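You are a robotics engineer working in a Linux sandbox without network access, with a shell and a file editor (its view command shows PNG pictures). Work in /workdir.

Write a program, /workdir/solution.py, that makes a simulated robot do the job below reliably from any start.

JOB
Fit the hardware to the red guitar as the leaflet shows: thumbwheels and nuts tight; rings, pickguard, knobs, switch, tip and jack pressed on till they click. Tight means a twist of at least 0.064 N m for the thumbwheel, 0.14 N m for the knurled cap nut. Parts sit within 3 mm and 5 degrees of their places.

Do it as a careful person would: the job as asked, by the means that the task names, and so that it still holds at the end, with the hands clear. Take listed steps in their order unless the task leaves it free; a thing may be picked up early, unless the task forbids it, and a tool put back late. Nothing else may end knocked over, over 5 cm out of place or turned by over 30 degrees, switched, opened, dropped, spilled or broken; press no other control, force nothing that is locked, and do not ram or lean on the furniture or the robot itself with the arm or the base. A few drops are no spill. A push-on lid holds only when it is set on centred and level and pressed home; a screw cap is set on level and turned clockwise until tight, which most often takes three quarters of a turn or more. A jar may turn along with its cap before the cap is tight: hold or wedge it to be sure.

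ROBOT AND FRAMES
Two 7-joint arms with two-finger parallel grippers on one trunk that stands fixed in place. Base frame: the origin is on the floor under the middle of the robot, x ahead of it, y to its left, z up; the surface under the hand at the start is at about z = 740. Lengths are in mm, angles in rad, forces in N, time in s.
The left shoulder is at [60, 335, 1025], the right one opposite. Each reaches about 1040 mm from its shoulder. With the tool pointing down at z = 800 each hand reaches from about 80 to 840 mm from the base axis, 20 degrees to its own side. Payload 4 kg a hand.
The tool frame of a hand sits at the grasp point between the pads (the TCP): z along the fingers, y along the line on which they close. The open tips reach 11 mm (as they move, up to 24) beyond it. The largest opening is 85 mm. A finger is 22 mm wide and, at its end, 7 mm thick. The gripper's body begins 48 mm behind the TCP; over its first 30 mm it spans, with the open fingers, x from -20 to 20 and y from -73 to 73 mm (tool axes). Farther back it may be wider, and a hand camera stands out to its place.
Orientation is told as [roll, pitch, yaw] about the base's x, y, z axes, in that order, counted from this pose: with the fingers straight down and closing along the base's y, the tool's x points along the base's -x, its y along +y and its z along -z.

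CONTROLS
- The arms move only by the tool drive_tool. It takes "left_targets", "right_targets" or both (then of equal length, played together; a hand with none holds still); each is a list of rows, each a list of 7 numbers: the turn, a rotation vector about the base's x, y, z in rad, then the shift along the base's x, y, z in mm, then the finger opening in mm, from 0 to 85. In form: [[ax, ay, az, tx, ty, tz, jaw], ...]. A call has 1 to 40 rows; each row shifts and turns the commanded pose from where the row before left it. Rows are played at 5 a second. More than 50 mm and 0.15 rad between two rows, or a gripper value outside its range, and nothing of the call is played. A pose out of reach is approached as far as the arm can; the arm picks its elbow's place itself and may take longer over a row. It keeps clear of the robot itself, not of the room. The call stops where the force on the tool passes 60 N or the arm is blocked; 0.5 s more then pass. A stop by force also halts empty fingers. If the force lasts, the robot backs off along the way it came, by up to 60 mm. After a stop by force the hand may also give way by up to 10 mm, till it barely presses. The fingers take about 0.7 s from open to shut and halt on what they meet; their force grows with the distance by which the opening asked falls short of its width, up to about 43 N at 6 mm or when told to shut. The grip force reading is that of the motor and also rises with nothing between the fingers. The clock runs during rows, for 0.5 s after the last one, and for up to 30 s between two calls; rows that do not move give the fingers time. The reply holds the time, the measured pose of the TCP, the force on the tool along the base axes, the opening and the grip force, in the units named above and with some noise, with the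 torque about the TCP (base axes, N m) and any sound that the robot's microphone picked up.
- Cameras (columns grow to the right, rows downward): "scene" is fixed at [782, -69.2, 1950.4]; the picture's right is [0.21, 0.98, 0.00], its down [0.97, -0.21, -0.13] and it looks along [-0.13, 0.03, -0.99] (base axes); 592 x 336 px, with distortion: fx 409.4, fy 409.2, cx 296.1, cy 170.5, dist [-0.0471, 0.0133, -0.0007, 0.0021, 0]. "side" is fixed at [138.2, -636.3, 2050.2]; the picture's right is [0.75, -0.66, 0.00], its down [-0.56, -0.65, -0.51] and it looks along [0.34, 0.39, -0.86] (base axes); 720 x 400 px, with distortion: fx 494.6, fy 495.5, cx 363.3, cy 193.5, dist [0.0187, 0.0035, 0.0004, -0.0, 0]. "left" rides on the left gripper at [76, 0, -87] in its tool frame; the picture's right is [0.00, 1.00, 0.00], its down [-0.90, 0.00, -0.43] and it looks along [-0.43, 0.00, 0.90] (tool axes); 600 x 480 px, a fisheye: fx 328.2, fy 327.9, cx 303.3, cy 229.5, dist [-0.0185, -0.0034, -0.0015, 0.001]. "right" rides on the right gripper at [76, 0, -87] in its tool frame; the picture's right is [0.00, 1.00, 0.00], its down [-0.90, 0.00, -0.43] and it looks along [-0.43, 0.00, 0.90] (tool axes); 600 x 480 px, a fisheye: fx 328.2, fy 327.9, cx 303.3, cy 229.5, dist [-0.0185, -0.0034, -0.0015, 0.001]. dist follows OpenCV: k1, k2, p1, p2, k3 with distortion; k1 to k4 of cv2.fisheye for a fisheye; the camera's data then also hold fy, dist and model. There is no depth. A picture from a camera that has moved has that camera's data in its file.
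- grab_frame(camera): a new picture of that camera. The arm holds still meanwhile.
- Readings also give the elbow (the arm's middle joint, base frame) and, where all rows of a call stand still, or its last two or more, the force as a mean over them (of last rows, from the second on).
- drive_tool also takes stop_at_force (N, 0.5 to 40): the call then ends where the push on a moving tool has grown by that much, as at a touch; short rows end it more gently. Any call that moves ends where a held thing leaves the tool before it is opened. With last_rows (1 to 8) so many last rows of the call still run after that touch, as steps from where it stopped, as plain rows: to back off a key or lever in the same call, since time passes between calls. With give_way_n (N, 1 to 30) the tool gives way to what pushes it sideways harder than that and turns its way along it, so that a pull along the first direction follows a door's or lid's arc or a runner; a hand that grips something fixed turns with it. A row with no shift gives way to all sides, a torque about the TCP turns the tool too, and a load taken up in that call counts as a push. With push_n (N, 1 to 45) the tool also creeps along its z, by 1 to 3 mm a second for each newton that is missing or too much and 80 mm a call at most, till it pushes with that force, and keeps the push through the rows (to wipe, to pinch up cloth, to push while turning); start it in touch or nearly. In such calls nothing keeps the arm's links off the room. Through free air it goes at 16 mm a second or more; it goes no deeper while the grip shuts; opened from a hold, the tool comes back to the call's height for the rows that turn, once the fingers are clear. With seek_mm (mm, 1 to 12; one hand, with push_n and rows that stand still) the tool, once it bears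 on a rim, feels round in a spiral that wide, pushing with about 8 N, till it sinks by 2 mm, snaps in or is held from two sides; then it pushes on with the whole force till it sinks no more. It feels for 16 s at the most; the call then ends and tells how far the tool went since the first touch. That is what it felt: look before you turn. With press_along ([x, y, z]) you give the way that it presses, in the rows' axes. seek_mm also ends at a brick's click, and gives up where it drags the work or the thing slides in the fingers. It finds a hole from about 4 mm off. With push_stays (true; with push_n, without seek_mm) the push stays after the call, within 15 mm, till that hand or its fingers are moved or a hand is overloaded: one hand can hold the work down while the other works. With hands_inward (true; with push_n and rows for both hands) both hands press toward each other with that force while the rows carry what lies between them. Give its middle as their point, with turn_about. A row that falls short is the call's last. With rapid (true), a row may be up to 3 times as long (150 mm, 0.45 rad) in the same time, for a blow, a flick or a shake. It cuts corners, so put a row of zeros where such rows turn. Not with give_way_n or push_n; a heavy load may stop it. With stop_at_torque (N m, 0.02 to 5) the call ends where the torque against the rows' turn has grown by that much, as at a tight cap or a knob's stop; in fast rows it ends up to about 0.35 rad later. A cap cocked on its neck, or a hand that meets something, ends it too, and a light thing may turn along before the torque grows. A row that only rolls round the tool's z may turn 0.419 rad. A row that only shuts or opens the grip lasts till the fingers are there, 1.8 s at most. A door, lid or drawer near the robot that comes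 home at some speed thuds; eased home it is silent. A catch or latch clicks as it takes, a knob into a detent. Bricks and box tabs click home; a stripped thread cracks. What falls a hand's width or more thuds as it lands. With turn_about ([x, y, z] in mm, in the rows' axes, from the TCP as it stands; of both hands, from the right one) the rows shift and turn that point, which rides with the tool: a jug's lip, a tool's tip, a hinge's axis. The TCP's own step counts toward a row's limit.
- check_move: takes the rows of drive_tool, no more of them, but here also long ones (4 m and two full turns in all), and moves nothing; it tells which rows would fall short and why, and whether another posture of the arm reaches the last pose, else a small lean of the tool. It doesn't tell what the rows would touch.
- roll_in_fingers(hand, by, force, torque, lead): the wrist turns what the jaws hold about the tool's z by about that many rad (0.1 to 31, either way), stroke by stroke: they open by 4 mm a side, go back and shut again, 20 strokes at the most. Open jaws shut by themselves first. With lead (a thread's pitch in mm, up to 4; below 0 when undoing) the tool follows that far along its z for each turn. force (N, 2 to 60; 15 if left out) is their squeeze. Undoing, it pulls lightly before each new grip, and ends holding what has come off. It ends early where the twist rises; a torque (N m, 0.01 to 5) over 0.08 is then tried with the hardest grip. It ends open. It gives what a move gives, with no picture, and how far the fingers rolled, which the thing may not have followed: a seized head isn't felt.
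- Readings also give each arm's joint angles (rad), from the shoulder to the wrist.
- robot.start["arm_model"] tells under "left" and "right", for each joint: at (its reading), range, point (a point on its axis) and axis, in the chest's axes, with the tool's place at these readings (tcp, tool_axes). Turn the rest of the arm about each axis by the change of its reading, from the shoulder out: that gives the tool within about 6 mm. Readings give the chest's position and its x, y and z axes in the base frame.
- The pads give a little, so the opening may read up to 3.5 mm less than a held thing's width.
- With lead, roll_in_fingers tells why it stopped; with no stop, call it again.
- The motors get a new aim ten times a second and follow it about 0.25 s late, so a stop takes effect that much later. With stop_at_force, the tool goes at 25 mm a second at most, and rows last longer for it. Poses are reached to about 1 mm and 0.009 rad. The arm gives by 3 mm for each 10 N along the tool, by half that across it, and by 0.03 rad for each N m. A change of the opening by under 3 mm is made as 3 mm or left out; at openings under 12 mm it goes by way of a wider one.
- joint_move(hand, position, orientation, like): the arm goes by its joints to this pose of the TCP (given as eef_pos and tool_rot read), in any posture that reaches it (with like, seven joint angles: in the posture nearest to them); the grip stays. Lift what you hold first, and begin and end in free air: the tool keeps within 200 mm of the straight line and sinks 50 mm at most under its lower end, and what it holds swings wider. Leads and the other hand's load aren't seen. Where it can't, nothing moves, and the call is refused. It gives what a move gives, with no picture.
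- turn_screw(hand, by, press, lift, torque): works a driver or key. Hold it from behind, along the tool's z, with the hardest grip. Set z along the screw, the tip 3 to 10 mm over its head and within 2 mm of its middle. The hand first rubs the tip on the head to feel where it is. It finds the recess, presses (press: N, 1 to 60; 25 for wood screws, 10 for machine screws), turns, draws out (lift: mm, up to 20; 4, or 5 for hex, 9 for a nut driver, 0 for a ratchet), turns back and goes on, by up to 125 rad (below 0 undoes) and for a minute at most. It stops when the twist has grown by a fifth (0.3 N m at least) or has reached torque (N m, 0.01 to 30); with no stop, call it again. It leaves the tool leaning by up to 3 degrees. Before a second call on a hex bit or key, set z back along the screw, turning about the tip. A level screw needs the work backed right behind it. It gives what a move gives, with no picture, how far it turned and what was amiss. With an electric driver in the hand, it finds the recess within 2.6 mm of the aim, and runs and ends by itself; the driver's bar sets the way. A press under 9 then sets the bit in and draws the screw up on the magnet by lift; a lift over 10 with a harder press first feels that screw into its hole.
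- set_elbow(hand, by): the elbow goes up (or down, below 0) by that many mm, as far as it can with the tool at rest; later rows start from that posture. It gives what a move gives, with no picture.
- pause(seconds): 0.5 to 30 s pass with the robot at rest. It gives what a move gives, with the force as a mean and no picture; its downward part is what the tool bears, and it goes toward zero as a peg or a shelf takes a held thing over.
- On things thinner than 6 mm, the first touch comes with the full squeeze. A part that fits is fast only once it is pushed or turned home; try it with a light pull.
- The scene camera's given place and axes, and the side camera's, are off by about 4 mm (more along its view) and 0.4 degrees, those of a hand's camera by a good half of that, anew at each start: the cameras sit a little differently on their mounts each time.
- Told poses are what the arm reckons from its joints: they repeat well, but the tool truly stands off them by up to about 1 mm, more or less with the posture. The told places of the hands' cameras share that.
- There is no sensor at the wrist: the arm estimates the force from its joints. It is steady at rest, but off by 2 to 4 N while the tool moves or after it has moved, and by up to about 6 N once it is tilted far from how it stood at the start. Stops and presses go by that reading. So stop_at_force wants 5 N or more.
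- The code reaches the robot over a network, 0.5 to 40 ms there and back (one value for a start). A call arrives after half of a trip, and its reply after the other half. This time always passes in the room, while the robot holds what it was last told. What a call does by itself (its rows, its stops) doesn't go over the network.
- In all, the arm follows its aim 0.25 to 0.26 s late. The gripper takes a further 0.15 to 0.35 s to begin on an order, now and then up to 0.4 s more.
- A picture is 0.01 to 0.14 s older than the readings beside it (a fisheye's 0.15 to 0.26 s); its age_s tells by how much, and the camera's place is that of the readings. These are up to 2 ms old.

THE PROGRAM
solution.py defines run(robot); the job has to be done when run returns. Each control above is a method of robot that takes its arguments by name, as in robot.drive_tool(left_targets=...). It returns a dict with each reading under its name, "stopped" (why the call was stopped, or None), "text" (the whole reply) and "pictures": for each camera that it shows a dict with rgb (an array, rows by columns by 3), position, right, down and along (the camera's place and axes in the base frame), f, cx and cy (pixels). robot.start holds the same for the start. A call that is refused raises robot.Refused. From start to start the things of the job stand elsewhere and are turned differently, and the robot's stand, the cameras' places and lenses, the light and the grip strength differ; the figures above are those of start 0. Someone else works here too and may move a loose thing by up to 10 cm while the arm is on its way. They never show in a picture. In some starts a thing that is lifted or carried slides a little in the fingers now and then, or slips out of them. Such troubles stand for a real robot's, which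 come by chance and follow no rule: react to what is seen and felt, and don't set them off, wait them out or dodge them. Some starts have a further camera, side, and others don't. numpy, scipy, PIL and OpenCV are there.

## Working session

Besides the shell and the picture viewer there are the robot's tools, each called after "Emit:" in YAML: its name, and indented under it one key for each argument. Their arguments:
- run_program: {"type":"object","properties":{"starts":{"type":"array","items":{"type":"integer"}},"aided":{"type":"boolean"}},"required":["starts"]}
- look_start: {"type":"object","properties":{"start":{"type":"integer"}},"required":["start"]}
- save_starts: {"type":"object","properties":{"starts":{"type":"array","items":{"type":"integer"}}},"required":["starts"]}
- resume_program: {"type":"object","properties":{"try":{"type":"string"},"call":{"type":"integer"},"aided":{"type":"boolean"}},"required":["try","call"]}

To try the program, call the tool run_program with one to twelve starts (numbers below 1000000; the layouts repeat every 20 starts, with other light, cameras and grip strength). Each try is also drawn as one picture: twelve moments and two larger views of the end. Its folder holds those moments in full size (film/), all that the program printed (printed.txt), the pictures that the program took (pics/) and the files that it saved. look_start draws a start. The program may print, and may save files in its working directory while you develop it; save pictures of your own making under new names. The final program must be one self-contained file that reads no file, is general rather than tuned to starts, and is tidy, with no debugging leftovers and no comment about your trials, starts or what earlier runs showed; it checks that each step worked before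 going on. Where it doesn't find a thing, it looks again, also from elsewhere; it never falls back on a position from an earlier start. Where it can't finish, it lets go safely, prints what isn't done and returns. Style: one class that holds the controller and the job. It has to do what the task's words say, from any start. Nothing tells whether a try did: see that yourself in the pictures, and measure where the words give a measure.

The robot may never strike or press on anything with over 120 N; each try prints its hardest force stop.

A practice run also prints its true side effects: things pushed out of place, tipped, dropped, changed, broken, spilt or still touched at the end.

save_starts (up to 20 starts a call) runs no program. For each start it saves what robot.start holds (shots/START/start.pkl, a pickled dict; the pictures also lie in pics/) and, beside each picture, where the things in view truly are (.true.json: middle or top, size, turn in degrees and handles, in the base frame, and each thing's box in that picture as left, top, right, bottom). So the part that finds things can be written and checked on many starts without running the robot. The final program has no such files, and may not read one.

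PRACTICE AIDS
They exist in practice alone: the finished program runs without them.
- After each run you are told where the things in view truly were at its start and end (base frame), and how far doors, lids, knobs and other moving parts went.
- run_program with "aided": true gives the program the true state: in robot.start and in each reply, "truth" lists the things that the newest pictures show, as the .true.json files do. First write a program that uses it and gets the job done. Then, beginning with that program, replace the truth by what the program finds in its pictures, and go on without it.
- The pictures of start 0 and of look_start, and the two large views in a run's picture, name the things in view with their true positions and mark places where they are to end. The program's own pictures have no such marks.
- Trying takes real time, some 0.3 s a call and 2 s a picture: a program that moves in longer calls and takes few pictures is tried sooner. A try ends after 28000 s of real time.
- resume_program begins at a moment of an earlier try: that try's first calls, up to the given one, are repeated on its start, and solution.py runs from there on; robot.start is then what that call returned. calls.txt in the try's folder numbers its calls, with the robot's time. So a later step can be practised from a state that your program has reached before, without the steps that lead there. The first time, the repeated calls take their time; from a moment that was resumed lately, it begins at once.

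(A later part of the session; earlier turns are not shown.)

```bash
cd /workdir && cat src/e_plan.py; cat src/d_arm.py
```

```text
# Planning. A scene holds cells over the table with the heights of all that stands on them.

def scene_of(cells, heights, near=2, wide=6):
    """A scene with its heights widened by the margins that the fingers and the rest of a hand keep."""
    def widened(by):
        return cv2.dilate(np.maximum(heights, TABLE), round_patch(2 * round(by / cells.step) + 1))
    return SimpleNamespace(cells=cells, heights=heights, near=widened(near), wide=widened(wide))


def cramped(scene):
    return scene_of(scene.cells, scene.heights, 0, 4)


def stamp(heights, cells, solids, pose):
    """Raises the heights to the tops of some solids; one that slopes is taken slice by slice."""
    for solid in solids:
        corners = carry(pose, solid.corners)
        for z in np.unique(np.r_[np.arange(corners[:, 2].min(), corners[:, 2].max(), 3), corners[:, 2].max()]):
            outline = hull_of(corners[corners[:, 2] > z - 3])
            low = np.maximum((outline.min(0) - cells.low) // cells.step, 0).astype(int)
            window = heights[low[0]:low[0] + 100, low[1]:low[1] + 100]
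            local = SimpleNamespace(low=cells.low + low * cells.step, step=cells.step)
            if window.size:
                np.maximum(window, fill(np.full(window.shape, -np.inf, np.float32), local, outline, z), out=window)


@lru_cache
def hand_points(opening, closed):
    """Points on the pads, all along their way from an opening to a narrower one, and on the rest of the hand."""
    rim = np.array([(x, -z) for side in (1, -1) for x, z in (
        (2 * side, 0), (6 * side, 0), (9.5 * side, 1.5), (11 * side, 5), (11 * side, 12), (11 * side, 22))])
    fingers = [(x, side * y, z + fingertip(max(2 * y - 13, closed)))
               for y in np.linspace(closed / 2 + 1, opening / 2 + 6.5, 4) for side in (1, -1) for x, z in rim]
    fingers += [(x, side * (opening / 2 + out), fingertip(opening) - back)
                for x in (-8, 0, 8) for side in (1, -1) for out, back in ((10, 6), (14, 14), (15, 25))]
    body = linkage(opening)[2:]
    body = [s for s in body if s.high > 8] + [
        prism(oblong(44, 84), -100, -64), prism(circle(90, corners=12), -310, -104),
        prism(oblong(26, 40, -43), -125, -84), prism(oblong(34, 30, 82), -118, -84),
        prism(oblong(40, 96, 62), -175, -130)]
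    return np.array(fingers), np.vstack([np.vstack([s.corners, edge_points(s, 22)[:, :3]]) for s in body])


def placed(poses, points):
    return points @ np.swapaxes(poses[..., :3, :3], -1, -2) + poses[..., None, :3, 3]


def room(scene, poses, points, wide=False):
    """How far points that ride with some poses stay above the scene."""
    points = placed(poses, points)
    return (points[..., 2] - look_up(scene.wide if wide else scene.near, scene.cells, points)).min(-1)


def hand_room(scene, poses, opening, closed, wide=False):
    fingers, body = hand_points(round(opening), round(closed))
    return np.minimum(room(scene, poses, fingers, wide), room(scene, poses, body, True) - 5)


def orientations(yaws, pitches, rolls=(0.0,)):
    return np.array([level(0, 0, 0, yaw) @ frame(axes=turn((roll, 0, 0))) @ tool((0, 0, 0), 0, pitch)
                     for yaw in yaws for pitch in pitches for roll in rolls])


def moved_to(poses, places):
    poses = np.broadcast_to(poses, np.broadcast_shapes(poses.shape, (*places.shape[:-1], 4, 4))).copy()
    poses[..., :3, 3] = places
    return poses


def all_round(count):
    return np.arange(count) * 2 * PI / count


def squeezed(hold, pose, hand_pose):
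    """A part's pose in the tool frame once the pads have turned it to their faces and brought it to the middle."""
    held = inverse(hand_pose) @ pose
    if hold.across is None:
        swing = least_turn(held[:3, 2], unit(held[:3, 2] * (1, 0, 1)))
    else:
        swing = least_turn(held[:3, hold.across], np.array([0, np.sign(held[1, hold.across]), 0]))
    middle = carry(held, hold.middle)
    return frame(middle * (1, 0, 1), turn(swing)) @ frame(-middle) @ held


def closing_yaws(hold, pose):
    """The yaws at which a hand closes squarely on a part."""
    if hold.across is None and tilt_of(pose) % (PI - 0.3) < 0.3:
        return all_round(36)
    line = pose[:3, hold.across] if hold.across is not None else np.cross(UP, pose[:3, 2])
    return np.arctan2(line[1], line[0]) + np.array([PI / 2, -PI / 2])


def seatings(hand, name, held, seat, scene):
    """Hand poses that bring a held part to its seat, and what each costs."""
    repeats, width = KINDS[name].repeats, KINDS[name].grips[0].width
    turns = np.arange(0, 2 * PI - 0.01, repeats or PI / 18)
    poses = np.array([seat @ level(0, 0, 0, yaw) @ inverse(held) for yaw in turns])
    raised = poses + frame((0, 0, 4)) - np.eye(4)
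    blocked = np.where(hand_room(scene, raised, width + 7, width) < 0, np.inf, 0)
    return poses, strain(hand, poses, 50) + blocked + 0.3 * (hand_room(scene, raised, width + 7, width, True) < 0)


def plan_fitting(hand, name, pose, seat, scene):
    """The best grasp with which a hand takes an upright part straight to its seat, or None.

    Without a pose, it only tells whether the hand can reach the seat."""
    hold, plans = KINDS[name].grips[0], []
    for pitch in (0,) if FITS[name].torque else (0, -0.2, 0.2):
        rise = KINDS[name].tips + 6 * abs(np.sin(pitch)) + 5 * (1 - np.cos(pitch))
        lowest = np.r_[hold.middle[:2], rise]
        for yaw in closing_yaws(hold, np.eye(4))[:1 if hold.across is None else 2]:
            inward = tool(lowest, yaw, pitch) @ frame((0, 0, -fingertip(hold.width)))
            cost = seatings(hand, name, inverse(inward), seat, scene)[1].min() + 4 * abs(pitch)
            if pose is None:
                plans.append(SimpleNamespace(cost=cost))
                continue
            turns = all_round(36) if hold.across is None else [0.0]
            poses = np.array([pose @ level(0, 0, 0, by) @ inward for by in turns])
            for spare in (14, 8):
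                opening = min(hold.width + spare, 85)
                costs = cost + strain(hand, poses, 70) + 0.1 * (14 - spare) + tightness(scene, poses, opening, hold.width)
                plans.append(SimpleNamespace(cost=costs.min(), hand=hand, hold=hold, opening=opening, width=hold.width,
                                             grasp=inverse(pose) @ poses[costs.argmin()]))
    return min((plan for plan in plans if np.isfinite(plan.cost)), key=lambda plan: plan.cost, default=None)


def tightness(scene, poses, opening, closed):
    """What it costs that a grasp comes close to other things; infinite if it would touch them."""
    return (np.where(hand_room(scene, poses, opening, closed) < 0.7, np.inf, 0)
            + 0.5 * (hand_room(scene, poses, opening, closed, True) < 0.7))


def slant_cost(pose):
    """What it costs that a hand doesn't point straight down."""
    slant = PI - tilt_of(pose)
    return 0.5 * slant ** 2 + 4 * max(slant - 1.1, 0)


def grasps(hand, hold, pose, scene, askew):
    """Hand poses that could take a part as it lies, with their openings and costs, the best of each orientation."""
    yaws = closing_yaws(hold, pose)
    if len(yaws) == 2:
        yaws = (yaws[:, None] + ((0, -0.2, 0.2, -0.4, 0.4) if askew else (0,))).ravel()
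    else:
        yaws = yaws[::2]
    slope = 0 if hold.across is None else min(abs(np.arcsin(np.clip(pose[2, hold.across], -1, 1))), 0.5)
    rolls = {0, *((slope, -slope) if slope > 0.05 else ()), *((0.17, -0.17) if askew else ())}
    turned = orientations(yaws, np.radians(np.arange(-60, 51, 7.5)), sorted(rolls))
    line = turned[:, :3, 1] @ pose[:3, 2 if hold.across is None else hold.across]
    off = np.abs(np.arcsin(line)) if hold.across is None else np.arccos(np.minimum(np.abs(line), 1))
    tip, middle = fingertip(hold.width), carry(pose, hold.middle)
    bites = np.array([(x, 0, tip - z) for x in (0, -3, 3, -6, 6, -9, 9) for z in np.arange(-3, 12, 1.5)])
    for axes, skew in zip(turned, off):
        poses = moved_to(axes, middle - bites @ axes[:3, :3].T)
        if skew > 0.5 or np.isinf(strain(hand, poses[5], 70)):
            continue
        x, _, z = np.moveaxis(bites[:, None] + (carry(pose, hold.patch) - middle) @ axes[:3, :3], -1, 0)
        corner = np.stack([np.abs(x) - 6, z - tip + 5])
        depth = 5 - np.linalg.norm(np.maximum(corner, 0), axis=0) - np.minimum(corner.max(0), 0)
        cover = np.clip((depth - 0.5) / 2.5, 0, 1).mean(1)
        clear = placed(inverse(pose) @ poses, hand_points(round(hold.width), round(hold.width))[0]) @ hold.keep[:3]
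        keep = (cover > (0.18 if askew else 0.3)) & (clear.min(1) > hold.keep[3])
        if keep.any():
            costs = 2.5 * (1 - cover) + 0.03 * np.abs(bites[:, 0]) + 3 * skew + slant_cost(axes) + strain(hand, poses[5], 70)
            yield poses[keep], costs[keep], hold.width + 30 * np.tan(skew)


def plan_moves(hand, name, pose, scene, lean, askew):
    """Grasps, the best first, with which a hand can take a part and set it down on a flat top at some tilt."""
    shape, plans = SHAPES[name], []
    for rank, hold in enumerate(KINDS[name].grips):
        for poses, costs, width in grasps(hand, hold, pose, scene, askew):
            held = np.array([squeezed(hold, pose, p) for p in poses[:1]])[0]
            rest = laid_down(name, held, lean)
            if rest is None:
                continue
            helds = moved_to(held, held[:3, 3] - (poses[:, :3, 3] - poses[0, :3, 3]) @ poses[0, :3, :3])
            puts = rest @ np.linalg.inv(helds)
            fingers, body = hand_points(round(hold.width + 8), round(hold.width))
            drops = np.maximum(1.2 - placed(puts, fingers)[..., 2].min(1), 0)
            if placed(puts[0], body)[:, 2].min() < 8:
                continue
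            costs = costs + np.where(drops > 4, np.inf, 0.3 * drops) + 0.4 * rank + slant_cost(puts[0])
            for spare in (14, 8):
                opening = min(width + spare, 85)
                total = costs + 0.1 * (14 - spare) + tightness(scene, poses, opening, hold.width)
                best = total.argmin()
                if np.isfinite(total[best]):
                    plans.append(SimpleNamespace(
                        cost=total[best], hand=hand, hold=hold, opening=opening, width=width,
                        grasp=inverse(pose) @ poses[best], held=helds[best], rest=shifted(rest, drops[best] * UP)))
    return sorted(plans, key=lambda plan: plan.cost)


def laid_down(name, held, lean):
    """How a held part rests at a tilt on a flat top at the origin, or None if the grip doesn't suit that."""
    shape, line = SHAPES[name], held[1, :3]
    axis = np.cross(UP, shape.long) if lean == ON_END else line
    choices = [frame(axes=turn(side * lean * axis)) for side in (1, -1)]
    rest = min(choices, key=lambda choice: (choice @ inverse(held))[2, 2])
    if lean == ON_END and (rest @ inverse(held))[2, 3] < 25:
        return None
    if lean not in (0, ON_END) and (abs(line[2]) > 0.1 or KINDS[name].repeats and lean < PI and abs(line @ shape.long) < 0.9):
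        return None
    return shifted(rest, -np.r_[carry(toppled(name, rest), shape.middle)[:2], carry(rest, shape.skin)[:, 2].min()])


def toppled(name, pose):
    """Where a part comes to lie that is let go of in a pose: one that stands on end falls onto its underside."""
    if ON_END not in KINDS[name].leans or abs(pose[2, :3] @ SHAPES[name].long) < 0.7:
        return pose
    foot = min(carry(pose, SHAPES[name].skin), key=lambda point: point[2])
    fallen = frame(foot, turn(least_turn(pose[:3, 2], UP))) @ frame(-foot) @ pose
    return shifted(fallen, (foot[2] - fallen[2, 3]) * UP)


def spots(hand, name, hold, held, rest, scene, near, helper):
    """Free, flat places, the best first, where a hand can set a part down within easy reach of a helper hand."""
    cells, width = scene.cells, hold.width
    places = np.dstack([cells.places, scene.heights])[5::10, 5::10].reshape(-1, 3)
    places = places[np.isin(places[:, 2], (TABLE, TABLE + BOARD, TABLE + BODY))]
    away = np.linalg.norm(places[:, :2] - (60, 335 * SIDE[helper]), axis=1)
    places, away = places[(away > 330) & (away < 715)], away[(away > 330) & (away < 715)]
    lying = toppled(name, rest)
    rim = along_outline(hull_of(np.vstack([carry(pose, SHAPES[name].skin) for pose in (rest, lying)])), 5)[0]
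    turns = np.array([level(0, 0, 0, yaw) for yaw in all_round(24)])
    frames = moved_to(turns, places[:, None]).reshape(-1, 4, 4)
    costs = np.repeat(0.002 * np.linalg.norm(places - near, axis=1) + 0.5 * ((away - 520) / 190) ** 4
                      + 0.5 * (places[:, 2] == TABLE + BODY), len(turns))
    costs += strain(hand, frames @ rest @ inverse(held), 70)
    for margin, cost in ((-6, np.inf), (0, np.inf), (6, np.inf), (12, np.inf), (20, 0.3), (28, 0.2), (38, 0.1)):
        frames, costs = frames[np.isfinite(costs)], costs[np.isfinite(costs)]
        points = placed(frames, np.pad(rim + margin * unit(rim), ((0, 0), (0, 1))))
        costs += np.where((look_up(scene.heights, cells, points) != points[..., 2]).any(1), cost, 0)
    order = np.argsort(costs)[:1500]
    poses, costs = frames[order] @ rest, costs[order]
    costs += tightness(scene, poses @ inverse(held), width + 10 if lying is rest else 85, width)
    return [poses[i] for i in np.argsort(costs) if np.isfinite(costs[i])]


def best_fitting(name, pose, seat, scene):
    """The best plan of either hand to fit a part as it lies, or None."""
    if tilt_of(pose) > 0.01:
        return None
    plans = [plan_fitting(hand, name, pose, seat, scene) for hand in SIDE]
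    return min(filter(None, plans), key=lambda plan: plan.cost - 0.001 * SIDE[plan.hand] * pose[1, 3], default=None)


def plan_staging(name, pose, seat, scene, skip):
    """A grasp and a place that bring a part closer to being fitted: upright if may be, else less overturned."""
    fitters = [(plan.cost, hand) for hand in SIDE if (plan := plan_fitting(hand, name, None, seat, scene))]
    hands = sorted(SIDE, key=lambda hand: -SIDE[hand] * pose[1, 3])
    leans = [lean for lean in KINDS[name].leans if lean < tilt_of(pose) + 0.45]
    for lean in leans:
        for askew, around in ((False, scene), (True, scene), (True, cramped(scene))):
            for hand in hands:
                helpers = [h for cost, h in sorted((c + 1.5 * (h != hand), h) for c, h in fitters)]
                helpers = helpers if lean in (0, ON_END) else [hand]
                plans = plan_moves(hand, name, pose, around, lean, askew)
                for plan in (plans[skip % len(plans):] + plans)[:min(len(plans), 4)] if plans else ():
                    for helper in helpers + [hand] * (hand not in helpers):
                        for plan.spot in spots(hand, name, plan.hold, plan.held, plan.rest, scene, pose[:3, 3], helper)[:60:6]:
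                            if helper not in helpers or leads_on(helper, name, toppled(name, plan.spot), seat, scene):
                                return plan
    return None


def leads_on(hand, name, pose, seat, scene):
    """Whether a hand could go on with a part that lies so."""
    tilt = tilt_of(pose)
    if tilt < 0.01:
        return bool(plan_fitting(hand, name, pose, seat, scene))
    return any(plan_moves(hand, name, pose, scene, lean, False) for lean in KINDS[name].leans if lean < tilt - 0.45)


def drag_shifts(name, pose, scene):
    """Shifts along which nothing stands in a part's way and it can't fall far, the roomiest at the end first."""
    skin, middle = carry(pose, SHAPES[name].skin), carry(pose, SHAPES[name].middle)
    shifts = np.array([turn(angle * UP)[0] * far for far in (12, 25, 45, 70, 100) for angle in all_round(24)])
    ways, low = shifts[:, None] * np.linspace(0, 1, 21)[:, None], skin[:, 2].min()
    firm = cv2.erode(np.maximum(scene.heights, TABLE), round_patch(3))
    buried = look_up(firm, scene.cells, skin + ways[:, :, None]) > skin[:, 2] + 2
    free = ~(buried & ~buried[:, :1]).any((1, 2)) & (look_up(scene.heights, scene.cells, middle + ways).min(1) > low - 14)
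    rim = along_outline(hull_of(skin), 4)[0] - middle[:2]
    around = middle + np.pad(np.vstack([rim + margin * unit(rim) for margin in (0, 5, 10, 16)]), ((0, 0), (0, 1)))
    crowding = np.clip(look_up(scene.heights, scene.cells, around + shifts[:, None]) - low - 2, 0, 12).mean(1)
    return shifts[free][np.argsort((crowding + 0.004 * np.linalg.norm(shifts, axis=1))[free])]


def plan_drag(name, pose, scene):
    """A hand, its pose with the shut fingertips on a part's top, and a shift that drags the part into the open."""
    tops, middle = from_above(SHAPES[name], pose, 1.5)[0], carry(pose, SHAPES[name].middle)
    top = tops[np.argmax(tops[:, 2] - 0.1 * np.linalg.norm(tops - middle, axis=1))]
    tops = tops[(np.linalg.norm(tops - top, axis=1) < 6) & (tops[:, 2] > top[2] - 1)]
    tops = np.vstack([top, tops[::len(tops) // 6 + 1]])
    turned = orientations(all_round(24), (0, -0.25, 0.25, -0.5, 0.5))
    lowest = fingertip(0) * turned[:, :3, 2] - 6 * np.sign(turned[:, 2:3, 0].round(2)) * turned[:, :3, 0]
    poses = moved_to(turned, tops[:, None] - lowest).reshape(-1, 4, 4)
    awkward = poses[:, 2, 2] + np.repeat(0.1 * np.linalg.norm(tops - top, axis=1), len(turned))
    around = cramped(scene)
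    for shift in drag_shifts(name, pose, scene)[:24]:
        way = moved_to(poses, poses[:, :3, 3] + shift * np.linspace(0, 1, 6)[:, None, None])
        cost = awkward + tightness(around, way, 0, 0).max(0)
        costs = {hand: cost + strain(hand, way, 70).max(0) for hand in SIDE}
        hand = min(costs, key=lambda hand: costs[hand].min())
        if np.isfinite(costs[hand].min()):
            return hand, poses[costs[hand].argmin()], shift
    return None


def within_reach(hand, poses):
    far, bend, _ = posture(hand, poses)
    return bool(np.all((far > 280) & (far < 728) & (bend < 2.0)))


def plan_route(hand, start, goal, twist, scene, points):
    """The corners of a low way between two poses on which some points that ride with the hand pass over all things."""
    routes = []
    for limit in (np.inf, 700, 620, 540, 460, 380):
        first, second = (shifted(pose, (min(limit - pose[0, 3], 0), 0, 0)) for pose in (start, goal))
        poses = np.vstack([way_between(hand, a, b, twist, 20) for a, b in ((start, first), (first, second), (second, goal))])
        lowest = placed(poses, points)[..., 2].min(1)
        height = (poses[:, 2, 3] + np.maximum(15 - room(scene, poses, points, True), TABLE + BODY + 12 - lowest)).max()
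        poses[:, 2, 3] = np.maximum(poses[:, 2, 3], height)
        detour = length(first - start) + length(second - goal)
        corners = [shifted(pose, max(height - pose[2, 3], 0) * UP) for pose in (start, first, second, goal)]
        routes.append((height + 0.2 * detour + 300 * (not within_reach(hand, poses)), corners))
        if routes[-1][0] < TABLE + 130:
            break
    return min(routes, key=lambda route: route[0])[1]


def plan_view(hand, point, heading, distance, mount, scene):
    """What it costs a hand's camera to see a point from about a heading and a distance, and the pose for that."""
    wanted = np.array([0.55 * np.cos(heading), 0.55 * np.sin(heading), 0.835])
    turned = orientations(all_round(24), (-0.5, -0.25, 0, 0.25, 0.5))
    poses, costs = [], []
    for angle in (0.0, 0.22, 0.45):
        back = turned[:, :3, :3] @ (np.sin(angle), 0, -np.cos(angle))
        line = point + back[:, None] * np.arange(20, 121, 20)[:, None]
        hidden = (line[..., 2] < look_up(scene.wide, scene.cells, line)).any(1)
        for further in (0, 25, 60, 110):
            poses.append(moved_to(turned, point + (distance + further) * back - turned[:, :3, :3] @ mount[:3, 3]))
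            costs.append(3 * np.linalg.norm(back - wanted, axis=1) + 0.015 * further + 2 * hidden + 0.6 * abs(angle - 0.3)
                         + turned[:, 2, 2] + strain(hand, poses[-1], 30))
    poses, costs = np.vstack(poses), np.concatenate(costs)
    for batch in np.array_split(np.argsort(costs), 24):
        free = np.isfinite(costs[batch]) & (hand_room(scene, poses[batch], 85, 85, True) > 14)
        if free.any():
            return costs[batch[free.argmax()]], poses[batch[free.argmax()]]
    return np.inf, None


# The arms

GIVE = 0.3  # mm for each newton of push
SWIVEL = 0.72  # how far the upper arm is turned to hold the elbow outward
PARKED = [-1.3, 0.23, -SWIVEL, 1.82, 0.16, 1.16, 2.17]


def lean_and_spin(pose):
    """A tool's orientation as a lean from pointing down and a spin about its own axis."""
    lean = least_turn(-UP, pose[:3, 2])
    return lean, yaw_of(turn(-lean) @ pose[:3, :3] @ POINTING_DOWN)


def posture(hand, poses):
    """The shoulder's distance from the wrist, the wrist's bend and its twist that tool poses call for."""
    side, upper, fore = SIDE[hand], 421.0, 314.0
    wrist = poses[..., :3, 3] - 309.5 * poses[..., :3, 2] - (60, 335 * side, 1025)
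    x, y, z = np.moveaxis(wrist, -1, 0)
    far = np.linalg.norm(wrist, axis=-1)
    bend = np.arccos(np.clip((far ** 2 - upper ** 2 - fore ** 2) / (2 * upper * fore), -1, 1))
    aside = fore * np.sin(bend) * np.sin(SWIVEL)
    out = np.sqrt(np.maximum(x * x + y * y - aside ** 2, 1))
    polar = np.arctan2(out, z) - np.arctan2(fore * np.sin(bend) * np.cos(SWIVEL), upper + fore * np.cos(bend))
    heading = np.arctan2(y, x) + side * np.arctan2(aside, out)
    elbow = upper * np.stack([np.sin(polar) * np.cos(heading), np.sin(polar) * np.sin(heading), np.cos(polar)], -1)
    x, y, z = np.moveaxis(np.einsum("...i,...ij->...j", unit(wrist - elbow), poses[..., :3, :3]), -1, 0)
    return far, np.arccos(z), (-side * np.arctan2(y, -x)) % (2 * PI)


def strain(hand, poses, rise=0.0):
    """How awkward tool poses are for an arm, also when they are raised by rise; infinite where it can't take them."""
    worst = 0.0
    for z in {0.0, rise}:
        far, bend, twist = posture(hand, poses + frame((0, 0, z)) - np.eye(4))
        loads = np.abs([(far - 510) / (212 if z else 208), (bend - 1.12) / 0.8, (twist - PI) / (PI - 0.35)])
        worst = np.maximum(worst, np.where(loads.max(0) < 1, 0.4 * np.sum(loads ** 6, 0), np.inf))
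    return worst


def way_between(hand, start, end, twist, step):
    """Poses from start to end that spin the tool whichever way its wrist, now at twist, allows."""
    (lean, spin), (last_lean, last_spin) = lean_and_spin(start), lean_and_spin(end)

    def poses(count, by):
        return np.array([frame(start[:3, 3] + t * (end[:3, 3] - start[:3, 3]),
                               turn(lean + t * (last_lean - lean)) @ turn((0, 0, spin + t * by)) @ POINTING_DOWN)
                         for t in np.linspace(0, 1, count + 1)])

    by, far = wrap(last_spin - spin), length(end[:3, 3] - start[:3, 3])
    twists = np.unwrap(posture(hand, poses(8, by))[2])
    reached = twist + twists[-1] - twists[0]
    if abs(reached - PI) > PI + 0.1 and np.hypot(*(end - start)[:2, 3]) + 200 * abs(by) > 25:
        by += np.sign(PI - reached) * 2 * PI * SIDE[hand]
    way = poses(16, by)
    turned = 16 * max(length(turn_of(b @ inverse(a))) for a, b in zip(way, way[1:]))
    return poses(int(np.ceil(max(far / step, turned / 0.14, 1))), by)
```

```bash
cd /workdir && cat src/a_geom.py src/b_see.py src/ca_tint.py
```

```text
"""Fits the hardware to the red guitar, step by step as its leaflet shows.

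Lengths are in mm and angles in rad; poses are 4 x 4 matrices in the base frame.
Every thing is a small model of prisms whose edges are fitted to the hand cameras' pictures.
"""
from contextlib import suppress
from functools import lru_cache
from types import SimpleNamespace

import cv2
import numpy as np
from scipy.spatial.transform import Rotation

PI = np.pi
UP = np.array([0.0, 0.0, 1.0])
POINTING_DOWN = np.diag([-1.0, 1.0, -1.0])
SIDE = {"left": 1, "right": -1}


# Poses

def turn(vector):
    return cv2.Rodrigues(np.asarray(vector, float))[0]


def turn_of(matrix):
    return Rotation.from_matrix(matrix[:3, :3]).as_rotvec()


def frame(place=(0, 0, 0), axes=None):
    pose = np.eye(4)
    pose[:3, 3] = place
    if axes is not None:
        pose[:3, :3] = axes
    return pose


def level(x, y, z, yaw=0.0):
    return frame((x, y, z), turn((0, 0, yaw)))


def inverse(pose):
    return frame(-pose[:3, :3].T @ pose[:3, 3], pose[:3, :3].T)


def carry(pose, points):
    return np.asarray(points, float) @ pose[:3, :3].T + pose[:3, 3]


def shifted(pose, by):
    return frame(pose[:3, 3] + by, pose[:3, :3])


def length(vector):
    return float(np.linalg.norm(vector))


def farthest(points, others):
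    return float(np.linalg.norm(points - others, axis=1).max())


def unit(vectors):
    return vectors / np.maximum(np.linalg.norm(vectors, axis=-1, keepdims=True), 1e-9)


def wrap(angle):
    return (angle + PI) % (2 * PI) - PI


def yaw_of(pose):
    return np.arctan2(pose[1, 0] - pose[0, 1], pose[0, 0] + pose[1, 1])


def tilt_of(pose):
    return float(np.arccos(np.clip(pose[2, 2], -1, 1)))


def tool(place, yaw=0.0, pitch=0.0):
    """A hand's pose with a level closing line; a positive pitch points the fingers away from its camera."""
    return frame(place, turn((0, 0, yaw)) @ turn((0, -pitch, 0)) @ POINTING_DOWN)


def least_turn(start, end):
    """The smallest turn, as a vector, that takes one direction to another."""
    axis = np.cross(start, end)
    return unit(axis) * np.arctan2(length(axis), np.dot(start, end))


# Models

def circle(diameter, x=0.0, y=0.0, corners=24):
    angles = np.arange(corners) * 2 * PI / corners
    return np.c_[x + diameter / 2 * np.cos(angles), y + diameter / 2 * np.sin(angles)]


def rounded(corners, radii):
    """A convex outline, counterclockwise, with its corners rounded."""
    corners = np.array(corners, float)
    points = []
    for i, radius in enumerate(np.broadcast_to(radii, len(corners))):
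        before, after = unit(corners[i] - corners[i - 1]), unit(corners[(i + 1) % len(corners)] - corners[i])
        bend = np.arccos(before @ after)
        centre = corners[i] + unit(after - before) * radius / np.cos(bend / 2)
        steps = 1 if radius == 0 else 3 if radius < 4 else 6
        angles = np.arctan2(-before[0], before[1]) + np.linspace(0, bend, steps)
        points += list(centre + radius * np.c_[np.cos(angles), np.sin(angles)])
    return np.array(points)


def oblong(wide, long, x=0.0, y=0.0, radii=0.0):
    return rounded(np.array([(1, -1), (1, 1), (-1, 1), (-1, -1)]) * (wide / 2, long / 2) + (x, y), radii)


def prism(outline, low, high, paint=None, bevel=(0, 0), hole=None, at=None):
    """A convex solid along z, its low and high edges rounded by bevel, perhaps with a hole through it."""
    at = np.eye(4) if at is None else at
    way = unit(np.roll(outline, -1, 0) - outline)
    sides = np.c_[way[:, 1], -way[:, 0], np.zeros(len(way))]
    normals = np.vstack([sides, UP, -UP]) @ at[:3, :3].T
    offsets = np.r_[np.sum(sides[:, :2] * outline, 1), high, -low] + normals @ at[:3, 3]
    corners = carry(at, np.vstack([np.c_[outline, np.full(len(outline), z)] for z in (low, high)]))
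    middle = (corners.min(0) + corners.max(0)) / 2
    return SimpleNamespace(
        outline=outline, low=low, high=high, paint=paint, bevel=bevel, at=at, sides=sides, normals=normals,
        offsets=offsets, corners=corners, middle=middle, radius=np.linalg.norm(corners - middle, axis=1).max(),
        hole=None if hole is None else prism(hole, low - 1, high + 1, at=at))


def hull_of(points):
    """The outline of some points, seen from above."""
    return cv2.convexHull(np.asarray(points)[:, :2].astype(np.float32))[:, 0]


def along_outline(outline, spacing):
    """Evenly spread points on an outline, with the number of the side that each lies on."""
    sides = np.roll(outline, -1, 0) - outline
    ends = np.r_[0, np.cumsum(np.linalg.norm(sides, axis=1))]
    count = max(10, round(ends[-1] / spacing))
    way = (np.arange(count) + 0.5) * ends[-1] / count
    side = np.searchsorted(ends, way) - 1
    return outline[side] + sides[side] * ((way - ends[side]) / np.diff(ends)[side])[:, None], side


def edge_points(solid, spacing, outward=1):
    """Rows of place, direction, the two faces' normals, sharpness and bevel for points on a prism's edges."""
    rows = []
    sides = solid.sides * outward
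    points, side = along_outline(solid.outline, spacing)
    for z, face, bevel in zip((solid.low, solid.high), (-UP, UP), solid.bevel):
        rows += [np.r_[p, z, -sides[i, 1], sides[i, 0], 0, sides[i], face, bevel < 2, bevel]
                 for p, i in zip(points, side)]
    low, high = solid.low + solid.bevel[0], solid.high - solid.bevel[1]
    count = round((high - low) / spacing)
    for z in low + (np.arange(count) + 0.5) * (high - low) / max(count, 1):
        rows += [np.r_[p, z, UP, sides[i], sides[i - 1], sides[i] @ sides[i - 1] < 0.3, 0]
                 for i, p in enumerate(solid.outline)]
    return moved_edges(np.array(rows), solid.at)


def moved_edges(rows, pose):
    directions = (rows[:, 3:12].reshape(-1, 3) @ pose[:3, :3].T).reshape(-1, 9)
    return np.c_[carry(pose, rows[:, :3]), directions, rows[:, 12:]]


def model(solids, marks=(), spacing=2.0):
    """Solids and flat marks (outline, height, facing, paint) with points on all their edges."""
    rows = [edge_points(s, spacing) for s in solids] + [edge_points(s.hole, spacing, -1) for s in solids if s.hole]
    skin = np.vstack([s.corners for s in solids] + [edge_points(s, 2 * spacing)[:, :3] for s in solids])
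    for outline, z, facing, _ in marks:
        points, side = along_outline(outline, spacing)
        way = unit(np.roll(outline, -1, 0) - outline)
        rows.append(np.array([np.r_[p, z, way[i], 0, facing * UP, facing * UP, 1, 0]
                              for p, i in zip(points, side)]))
    return bounded(solids, [prism(o, z - 0.1, z + 0.1, paint) for o, z, _, paint in marks if paint],
                   np.vstack(rows), skin)


def bounded(solids, marks, edges, skin):
    low, high = edges[:, :3].min(0), edges[:, :3].max(0)
    return SimpleNamespace(solids=solids, marks=marks, edges=edges, skin=skin, middle=(low + high) / 2,
                           radius=farthest(skin, (low + high) / 2),
                           long=np.eye(3)[int((high - low) @ (1, -1, 0) < 5)])


def joined(placed):
    """One model made of several, each given with its pose."""
    def moved(solid, pose):
        return prism(solid.outline, solid.low, solid.high, solid.paint, solid.bevel,
                     solid.hole and solid.hole.outline, pose @ solid.at)

    return bounded([moved(s, pose) for shape, pose in placed for s in shape.solids], [],
                   np.vstack([moved_edges(shape.edges, pose) for shape, pose in placed]),
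                   np.vstack([carry(pose, shape.skin) for shape, pose in placed]))


def above(shape, z):
    """A model without the edges that are sunk below a height."""
    return bounded(shape.solids, shape.marks, shape.edges[shape.edges[:, 2] > z], shape.skin)


def span(solid, eye, rays):
    """How far along each ray it enters and leaves a convex solid."""
    rate = rays @ solid.normals.T
    far = (solid.offsets - solid.normals @ eye) / np.where(np.abs(rate) < 1e-9, 1e-9, rate)
    return np.where(rate < -1e-9, far, -np.inf).max(1), np.where(rate < -1e-9, np.inf, far).min(1)


def cast(solids, eye, rays):
    """For rays from an eye, the distance to the first solid met and that solid's number (-1 for none)."""
    depth, which = np.full(len(rays), np.inf), np.full(len(rays), -1)
    for number, solid in enumerate(solids):
        to = solid.middle - eye
        near = np.flatnonzero(to @ to - (rays @ to) ** 2 < solid.radius ** 2)
        if len(near):
            enter, leave = span(solid, eye, rays[near])
            if solid.hole:
                first, last = span(solid.hole, eye, rays[near])
                enter = np.where((first <= enter) & (last > enter), last, enter)
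            hit = (enter < leave - 0.05) & (enter > 0) & (enter < depth[near])
            depth[near[hit]], which[near[hit]] = enter[hit], number
    return depth, which


# Pictures

def project(view, points):
    x, y, z = carry(view.into, points).T
    k = view.dist
    if view.fisheye:
        off = np.hypot(x, y)
        angle = np.arctan2(off, z)
        scale = angle * np.polyval([k[3], k[2], k[1], k[0], 1], angle ** 2) / np.maximum(off, 1e-9)
        flat = np.c_[x * scale, y * scale]
    else:
        x, y = x / np.maximum(z, 1), y / np.maximum(z, 1)
        off = np.minimum(x * x + y * y, 1.5)
        scale = np.polyval([k[4], k[1], k[0], 1], off)
        flat = np.c_[x * scale + 2 * k[2] * x * y + k[3] * (off + 2 * x * x),
                     y * scale + 2 * k[3] * x * y + k[2] * (off + 2 * y * y)]
    return flat * view.focal + view.centre


def rays_of(view, pixels):
    """Directions in the base frame of a hand camera's pixels."""
    flat = (np.asarray(pixels, float) - view.centre) / view.focal
    off = np.maximum(np.linalg.norm(flat, axis=1), 1e-9)
    angle, k = off, view.dist
    for _ in range(5):
        angle = off / np.polyval([k[3], k[2], k[1], k[0], 1], angle ** 2)
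    return np.c_[flat * (np.sin(angle) / off)[:, None], np.cos(angle)] @ view.pose[:3, :3].T


def on_height(view, pixels, z):
    rays, eye = rays_of(view, pixels), view.pose[:3, 3]
    return eye + rays * ((z - eye[2]) / np.minimum(rays[:, 2], -1e-3))[:, None]


def sample(image, pixels, smooth=True):
    """An image's values at an array of pixels; nought outside it."""
    flat = np.clip(pixels, -1e4, 1e4).astype(np.float32).reshape(-1, 2)
    padded = np.vstack([flat, np.zeros((-len(flat) % 256 or 256, 2), np.float32)]).reshape(-1, 256, 2)
    values = cv2.remap(image, padded, None, cv2.INTER_LINEAR if smooth else cv2.INTER_NEAREST)
    return values.reshape(-1, *image.shape[2:])[:len(flat)].reshape(*pixels.shape[:-1], *image.shape[2:])


def make_view(picture, correction=None):
    pose = frame(picture["position"], Rotation.from_matrix(
        np.array([picture["right"], picture["down"], picture["along"]]).T).as_matrix())
    view = SimpleNamespace(
        told=pose, image=cv2.GaussianBlur(picture["rgb"].astype(np.float32), (0, 0), 0.6),
        fisheye=picture.get("model") == "fisheye", dist=np.r_[picture.get("dist", ()), np.zeros(5)],
        focal=np.array([picture["f"], picture.get("fy", picture["f"])]),
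        centre=np.array([picture["cx"], picture["cy"]]), clear=np.ones(picture["rgb"].shape[:2], np.uint8))
    place_view(view, pose if correction is None else pose @ correction)
    return view


def place_view(view, pose):
    view.pose, view.into = pose, inverse(pose)


def visible_edges(shape, pose, view, others=()):
    """The numbers and places of a model's edge points that a view can show, and which lie on a contour."""
    eye = carry(inverse(pose), view.pose[:3, 3])
    rows = shape.edges
    to_eye = eye - rows[:, :3]
    first, second = np.sum(rows[:, 6:9] * to_eye, 1), np.sum(rows[:, 9:12] * to_eye, 1)
    contour = (first > 0) != (second > 0)
    index = np.flatnonzero(contour | ((first > 0) & (rows[:, 12] > 0)))
    far = np.linalg.norm(to_eye[index], axis=1)
    rays = -to_eye[index] / far[:, None]
    free = cast(shape.solids, eye, rays)[0] > far - 0.7
    for other, at in others:
        into = inverse(at) @ pose
        free &= cast(other.solids, carry(into, eye), rays @ into[:3, :3].T)[0] > far - 0.7
    index = index[free]
    rows, contour = rows[index], contour[index]
    shares = np.where(contour[:, None], np.abs(np.c_[second[index], first[index]]), 1)
    bulge = unit(shares[:, :1] * rows[:, 6:9] + shares[:, 1:] * rows[:, 9:12]) - rows[:, 6:9] - rows[:, 9:12]
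    return index, carry(pose, rows[:, :3] + rows[:, 13:] * bulge), contour


def seek_edges(shape, pose, view, reach, others=()):
    """Looks across each visible model edge, up to reach pixels, for the picture's edge."""
    index, points, contour = visible_edges(shape, pose, view, others)
    pixels = project(view, points)
    moves = np.stack([project(view, points + 0.1 * axis) - pixels for axis in np.eye(3)], -1) / 0.1
    way = np.einsum("nij,nj->ni", moves, shape.edges[index, 3:6] @ pose[:3, :3].T)
    across = unit(way)[:, ::-1] * (1, -1)
    outward = np.einsum("nij,nj->ni", moves, (shape.edges[index, 6:9] + shape.edges[index, 9:12]) @ pose[:3, :3].T)
    across *= np.where(np.sum(across * outward, 1) < 0, 1, -1)[:, None]
    steps = np.arange(-reach - 1.5, reach + 1.6, 0.5)
    lines = pixels[:, None] + across[:, None] * steps[:, None]
    keep = sample(view.clear, pixels, False) > 0
    colours = sample(view.image, lines[keep])
    change = np.linalg.norm(colours[:, 4:] - colours[:, :-4], axis=2)
    clear = sample(view.clear, lines[keep], False)
    before, here, after = change[:, :-2], change[:, 1:-1], change[:, 2:]
    peak = (here >= before) & (here > after) & (here > 7) & (clear[:, 3:-3] > 0)
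    merit = peak * here / (here + 25)
    outside = np.maximum.accumulate(peak * np.clip(here / 20 - 0.5, 0, 1), axis=1)
    merit[:, 1:] *= 1 - 0.6 * outside[:, :-1] * contour[keep, None]
    merit *= np.exp(-0.7 * (steps[3:-3] / reach) ** 2)
    rows, best = np.arange(len(merit)), merit.argmax(1)
    before, here, after = before[rows, best], here[rows, best], after[rows, best]
    offset = steps[3:-3][best] + 0.25 * np.clip((before - after) / np.minimum(before - 2 * here + after, -1e-6), -1, 1)
    mark = np.all(shape.edges[index, 6:9] == shape.edges[index, 9:12], 1)
    trust = np.where(mark & (reach > 3) & bool(shape.marks), 0.05, 1)
    return SimpleNamespace(
        index=index[keep], contour=contour[keep], points=points[keep], pixels=pixels[keep], across=across[keep],
        slope=np.einsum("ni,nij->nj", across[keep], moves[keep]), offset=offset,
        found=peak[rows, best] * here ** 2 / (here ** 2 + 22 ** 2),
        mark=mark[keep], worth=(np.where(contour | (shape.edges[index, 13] == 0), 1, 0.25) * trust)[keep])


def fit(shape, pose, views, spread, reaches=(6, 4, 3, 2, 2), others=(), expected=None):
    """Moves a model till its edges lie on the pictures' edges.

    spread says how far the pose may lie from the expected one: three turns and three shifts along the
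    base's axes, or their 6 x 6 covariance. Returns the pose and the share of the edges that were found."""
    expected = pose if expected is None else expected
    spread = np.asarray(spread, float)
    firmness = np.linalg.inv(spread) if spread.ndim == 2 else np.diag(spread ** -2.0)
    share = 0.0
    for reach in reaches:
        sought = [seek_edges(shape, pose, view, reach, others) for view in views]
        points, slope, offset, found, worth = (np.concatenate([getattr(edges, name) for edges in sought])
                                               for name in ("points", "slope", "offset", "found", "worth"))
        if len(points) < 8:
            return pose, 0.0
        middle = carry(pose, shape.middle)
        rate = np.c_[np.cross(points - middle, slope), slope]
        astray = np.r_[turn_of(pose @ inverse(expected)), middle - carry(expected, shape.middle)]
        step = np.zeros(6)
        for width in (reach, reach / 2, reach / 3, reach / 3):
            trust = 0.5 * found * worth / (1 + ((offset - rate @ step) / width) ** 2) ** 2
            step = np.linalg.solve(rate.T @ (rate * trust[:, None]) + firmness,
                                   rate.T @ (trust * offset) - firmness @ astray)
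        pose = frame(middle + step[3:], turn(step[:3])) @ frame(-middle) @ pose
        share = float(np.average(found * np.exp(-0.5 * ((offset - rate @ step) / 0.8) ** 2), weights=worth))
    return pose, share


# Colours, as the logarithms of red over green, of blue over green and of green, counted from the table's.
# Each tint is a chain of colours, from shade to glare, with the tolerance around it.

TINTS = {
    "table": ([(0.0, 0.0, -1.1), (0.0, 0.0, 0.22), (0.07, 0.04, 0.36)], (0.04, 0.04, 0.1)),
    "wood": ([(0.4, -0.14, -0.9), (0.37, -0.1, -0.15), (0.33, -0.05, 0.05), (0.3, -0.02, 0.1)], (0.032, 0.05, 0.1)),
    "red": ([(1.2, 0.14, -1.7), (1.45, 0.14, -1.3), (0.9, 0.14, -0.7), (0.55, 0.14, -0.22), (0.42, 0.14, 0.0)],
            (0.06, 0.06, 0.2)),
    "gold": ([(0.55, -0.9, -0.9), (0.38, -0.6, -0.3), (0.2, -0.55, -0.4), (0.33, -0.55, 0.15), (0.22, -0.2, 0.3),
              (0.2, 0.12, 0.4)], (0.08, 0.15, 0.2)),
    "black": ([(0.3, 0.0, -1.6), (0.15, 0.05, -1.4), (0.22, 0.11, -0.9), (0.21, 0.13, -0.45)], (0.08, 0.08, 0.2)),
    "steel": ([(0.21, 0.11, -0.5), (0.21, 0.12, 0.45)], (0.07, 0.07, 0.15)),
    "cream": ([(0.27, -0.09, -0.25), (0.25, -0.05, 0.15), (0.21, 0.12, 0.45), (0.21, 0.1, 0.1)], (0.05, 0.07, 0.12)),
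    "mirror": ([(0.05, 0.0, -0.7), (0.22, 0.08, -0.6), (0.21, 0.12, 0.45)], (0.1, 0.1, 0.2)),
    "bore": ([(0.3, 0.0, -1.6), (0.22, 0.1, -0.5), (0.5, -0.8, -1.2), (0.35, -0.5, -0.5)], (0.1, 0.15, 0.2)),
    "orange": ([(0.75, -0.9, -0.9), (0.58, -0.85, -0.25), (0.54, -0.55, 0.05), (0.3, -0.3, 0.15)], (0.08, 0.17, 0.2)),
}
GLARE = (0.21, 0.12, 0.42)
KNOWN = 1  # the place in the table of tints that speaks neither for nor against any paint
PAINTS = list(TINTS) + ["thing", "raised"]
TINT_LOW, TINT_STEP, TINT_STEPS = np.array([-0.5, -1.4, -2.2]), np.array([0.0125, 0.02, 0.1]), (170, 100, 32)


def tint_table():
    """For every colour, how well it suits each paint; "thing" is whatever isn't table, board or guitar."""
    colours = TINT_LOW + TINT_STEP * (np.indices(TINT_STEPS).reshape(3, -1).T + 0.5)
    suits = []
    for chain, tolerance in TINTS.values():
        points, chain = colours / tolerance, np.divide(chain, tolerance)
        off = np.inf
        for start, way in zip(chain, np.diff(chain, axis=0)):
            along = np.clip((points - start) @ way / (way @ way), 0, 1)
            off = np.minimum(off, np.sum((points - start - along[:, None] * way) ** 2, 1))
        suits.append(np.exp(-0.5 * off))
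    suits = np.array(suits).T
    ground = suits[:, :3] / (suits[:, :3].sum(1) + 0.4 * suits[:, 3:].max(1) + 0.03)[:, None]
    thing = 1 - ground.sum(1, keepdims=True)
    table = np.c_[ground, thing * np.sqrt(suits[:, 3:]), thing, thing[:, 0] + ground[:, 2]]
    table[KNOWN] = 0.4
    return np.round(255 * table).astype(np.uint8).T.reshape(len(PAINTS), -1)


TINT_TABLE = tint_table()


def read_tints(view):
    """Gives each pixel of a view its place in the table of tints."""
    red, green, blue = np.moveaxis(np.log(view.image + 12), -1, 0)
    colours = np.dstack([red - green, blue - green, green])
    table = (view.clear > 0) & (colours[..., 0] < -0.1) & (colours[..., 1] < 0.02) & (green > 4.3)
    colours -= np.median(colours[table], 0) if table.sum() > 1500 else (-0.2, -0.14, 5.25)
    colours[view.image.min(2) > 232] = GLARE
    steps = np.clip((colours - TINT_LOW) / TINT_STEP, 0, np.subtract(TINT_STEPS, 1)).astype(int)
    view.tints = np.ravel_multi_index(np.moveaxis(steps, -1, 0), TINT_STEPS).astype(np.float32)
    view.tints[view.clear == 0] = 0


def tints_at(view, points):
    """The places in the table of tints of what a view shows at some points; nought where it shows nothing."""
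    return sample(view.tints, project(view, points), False).astype(int)


def suit(paint, tints):
    return TINT_TABLE[PAINTS.index(paint)][tints] / np.float32(255)
```

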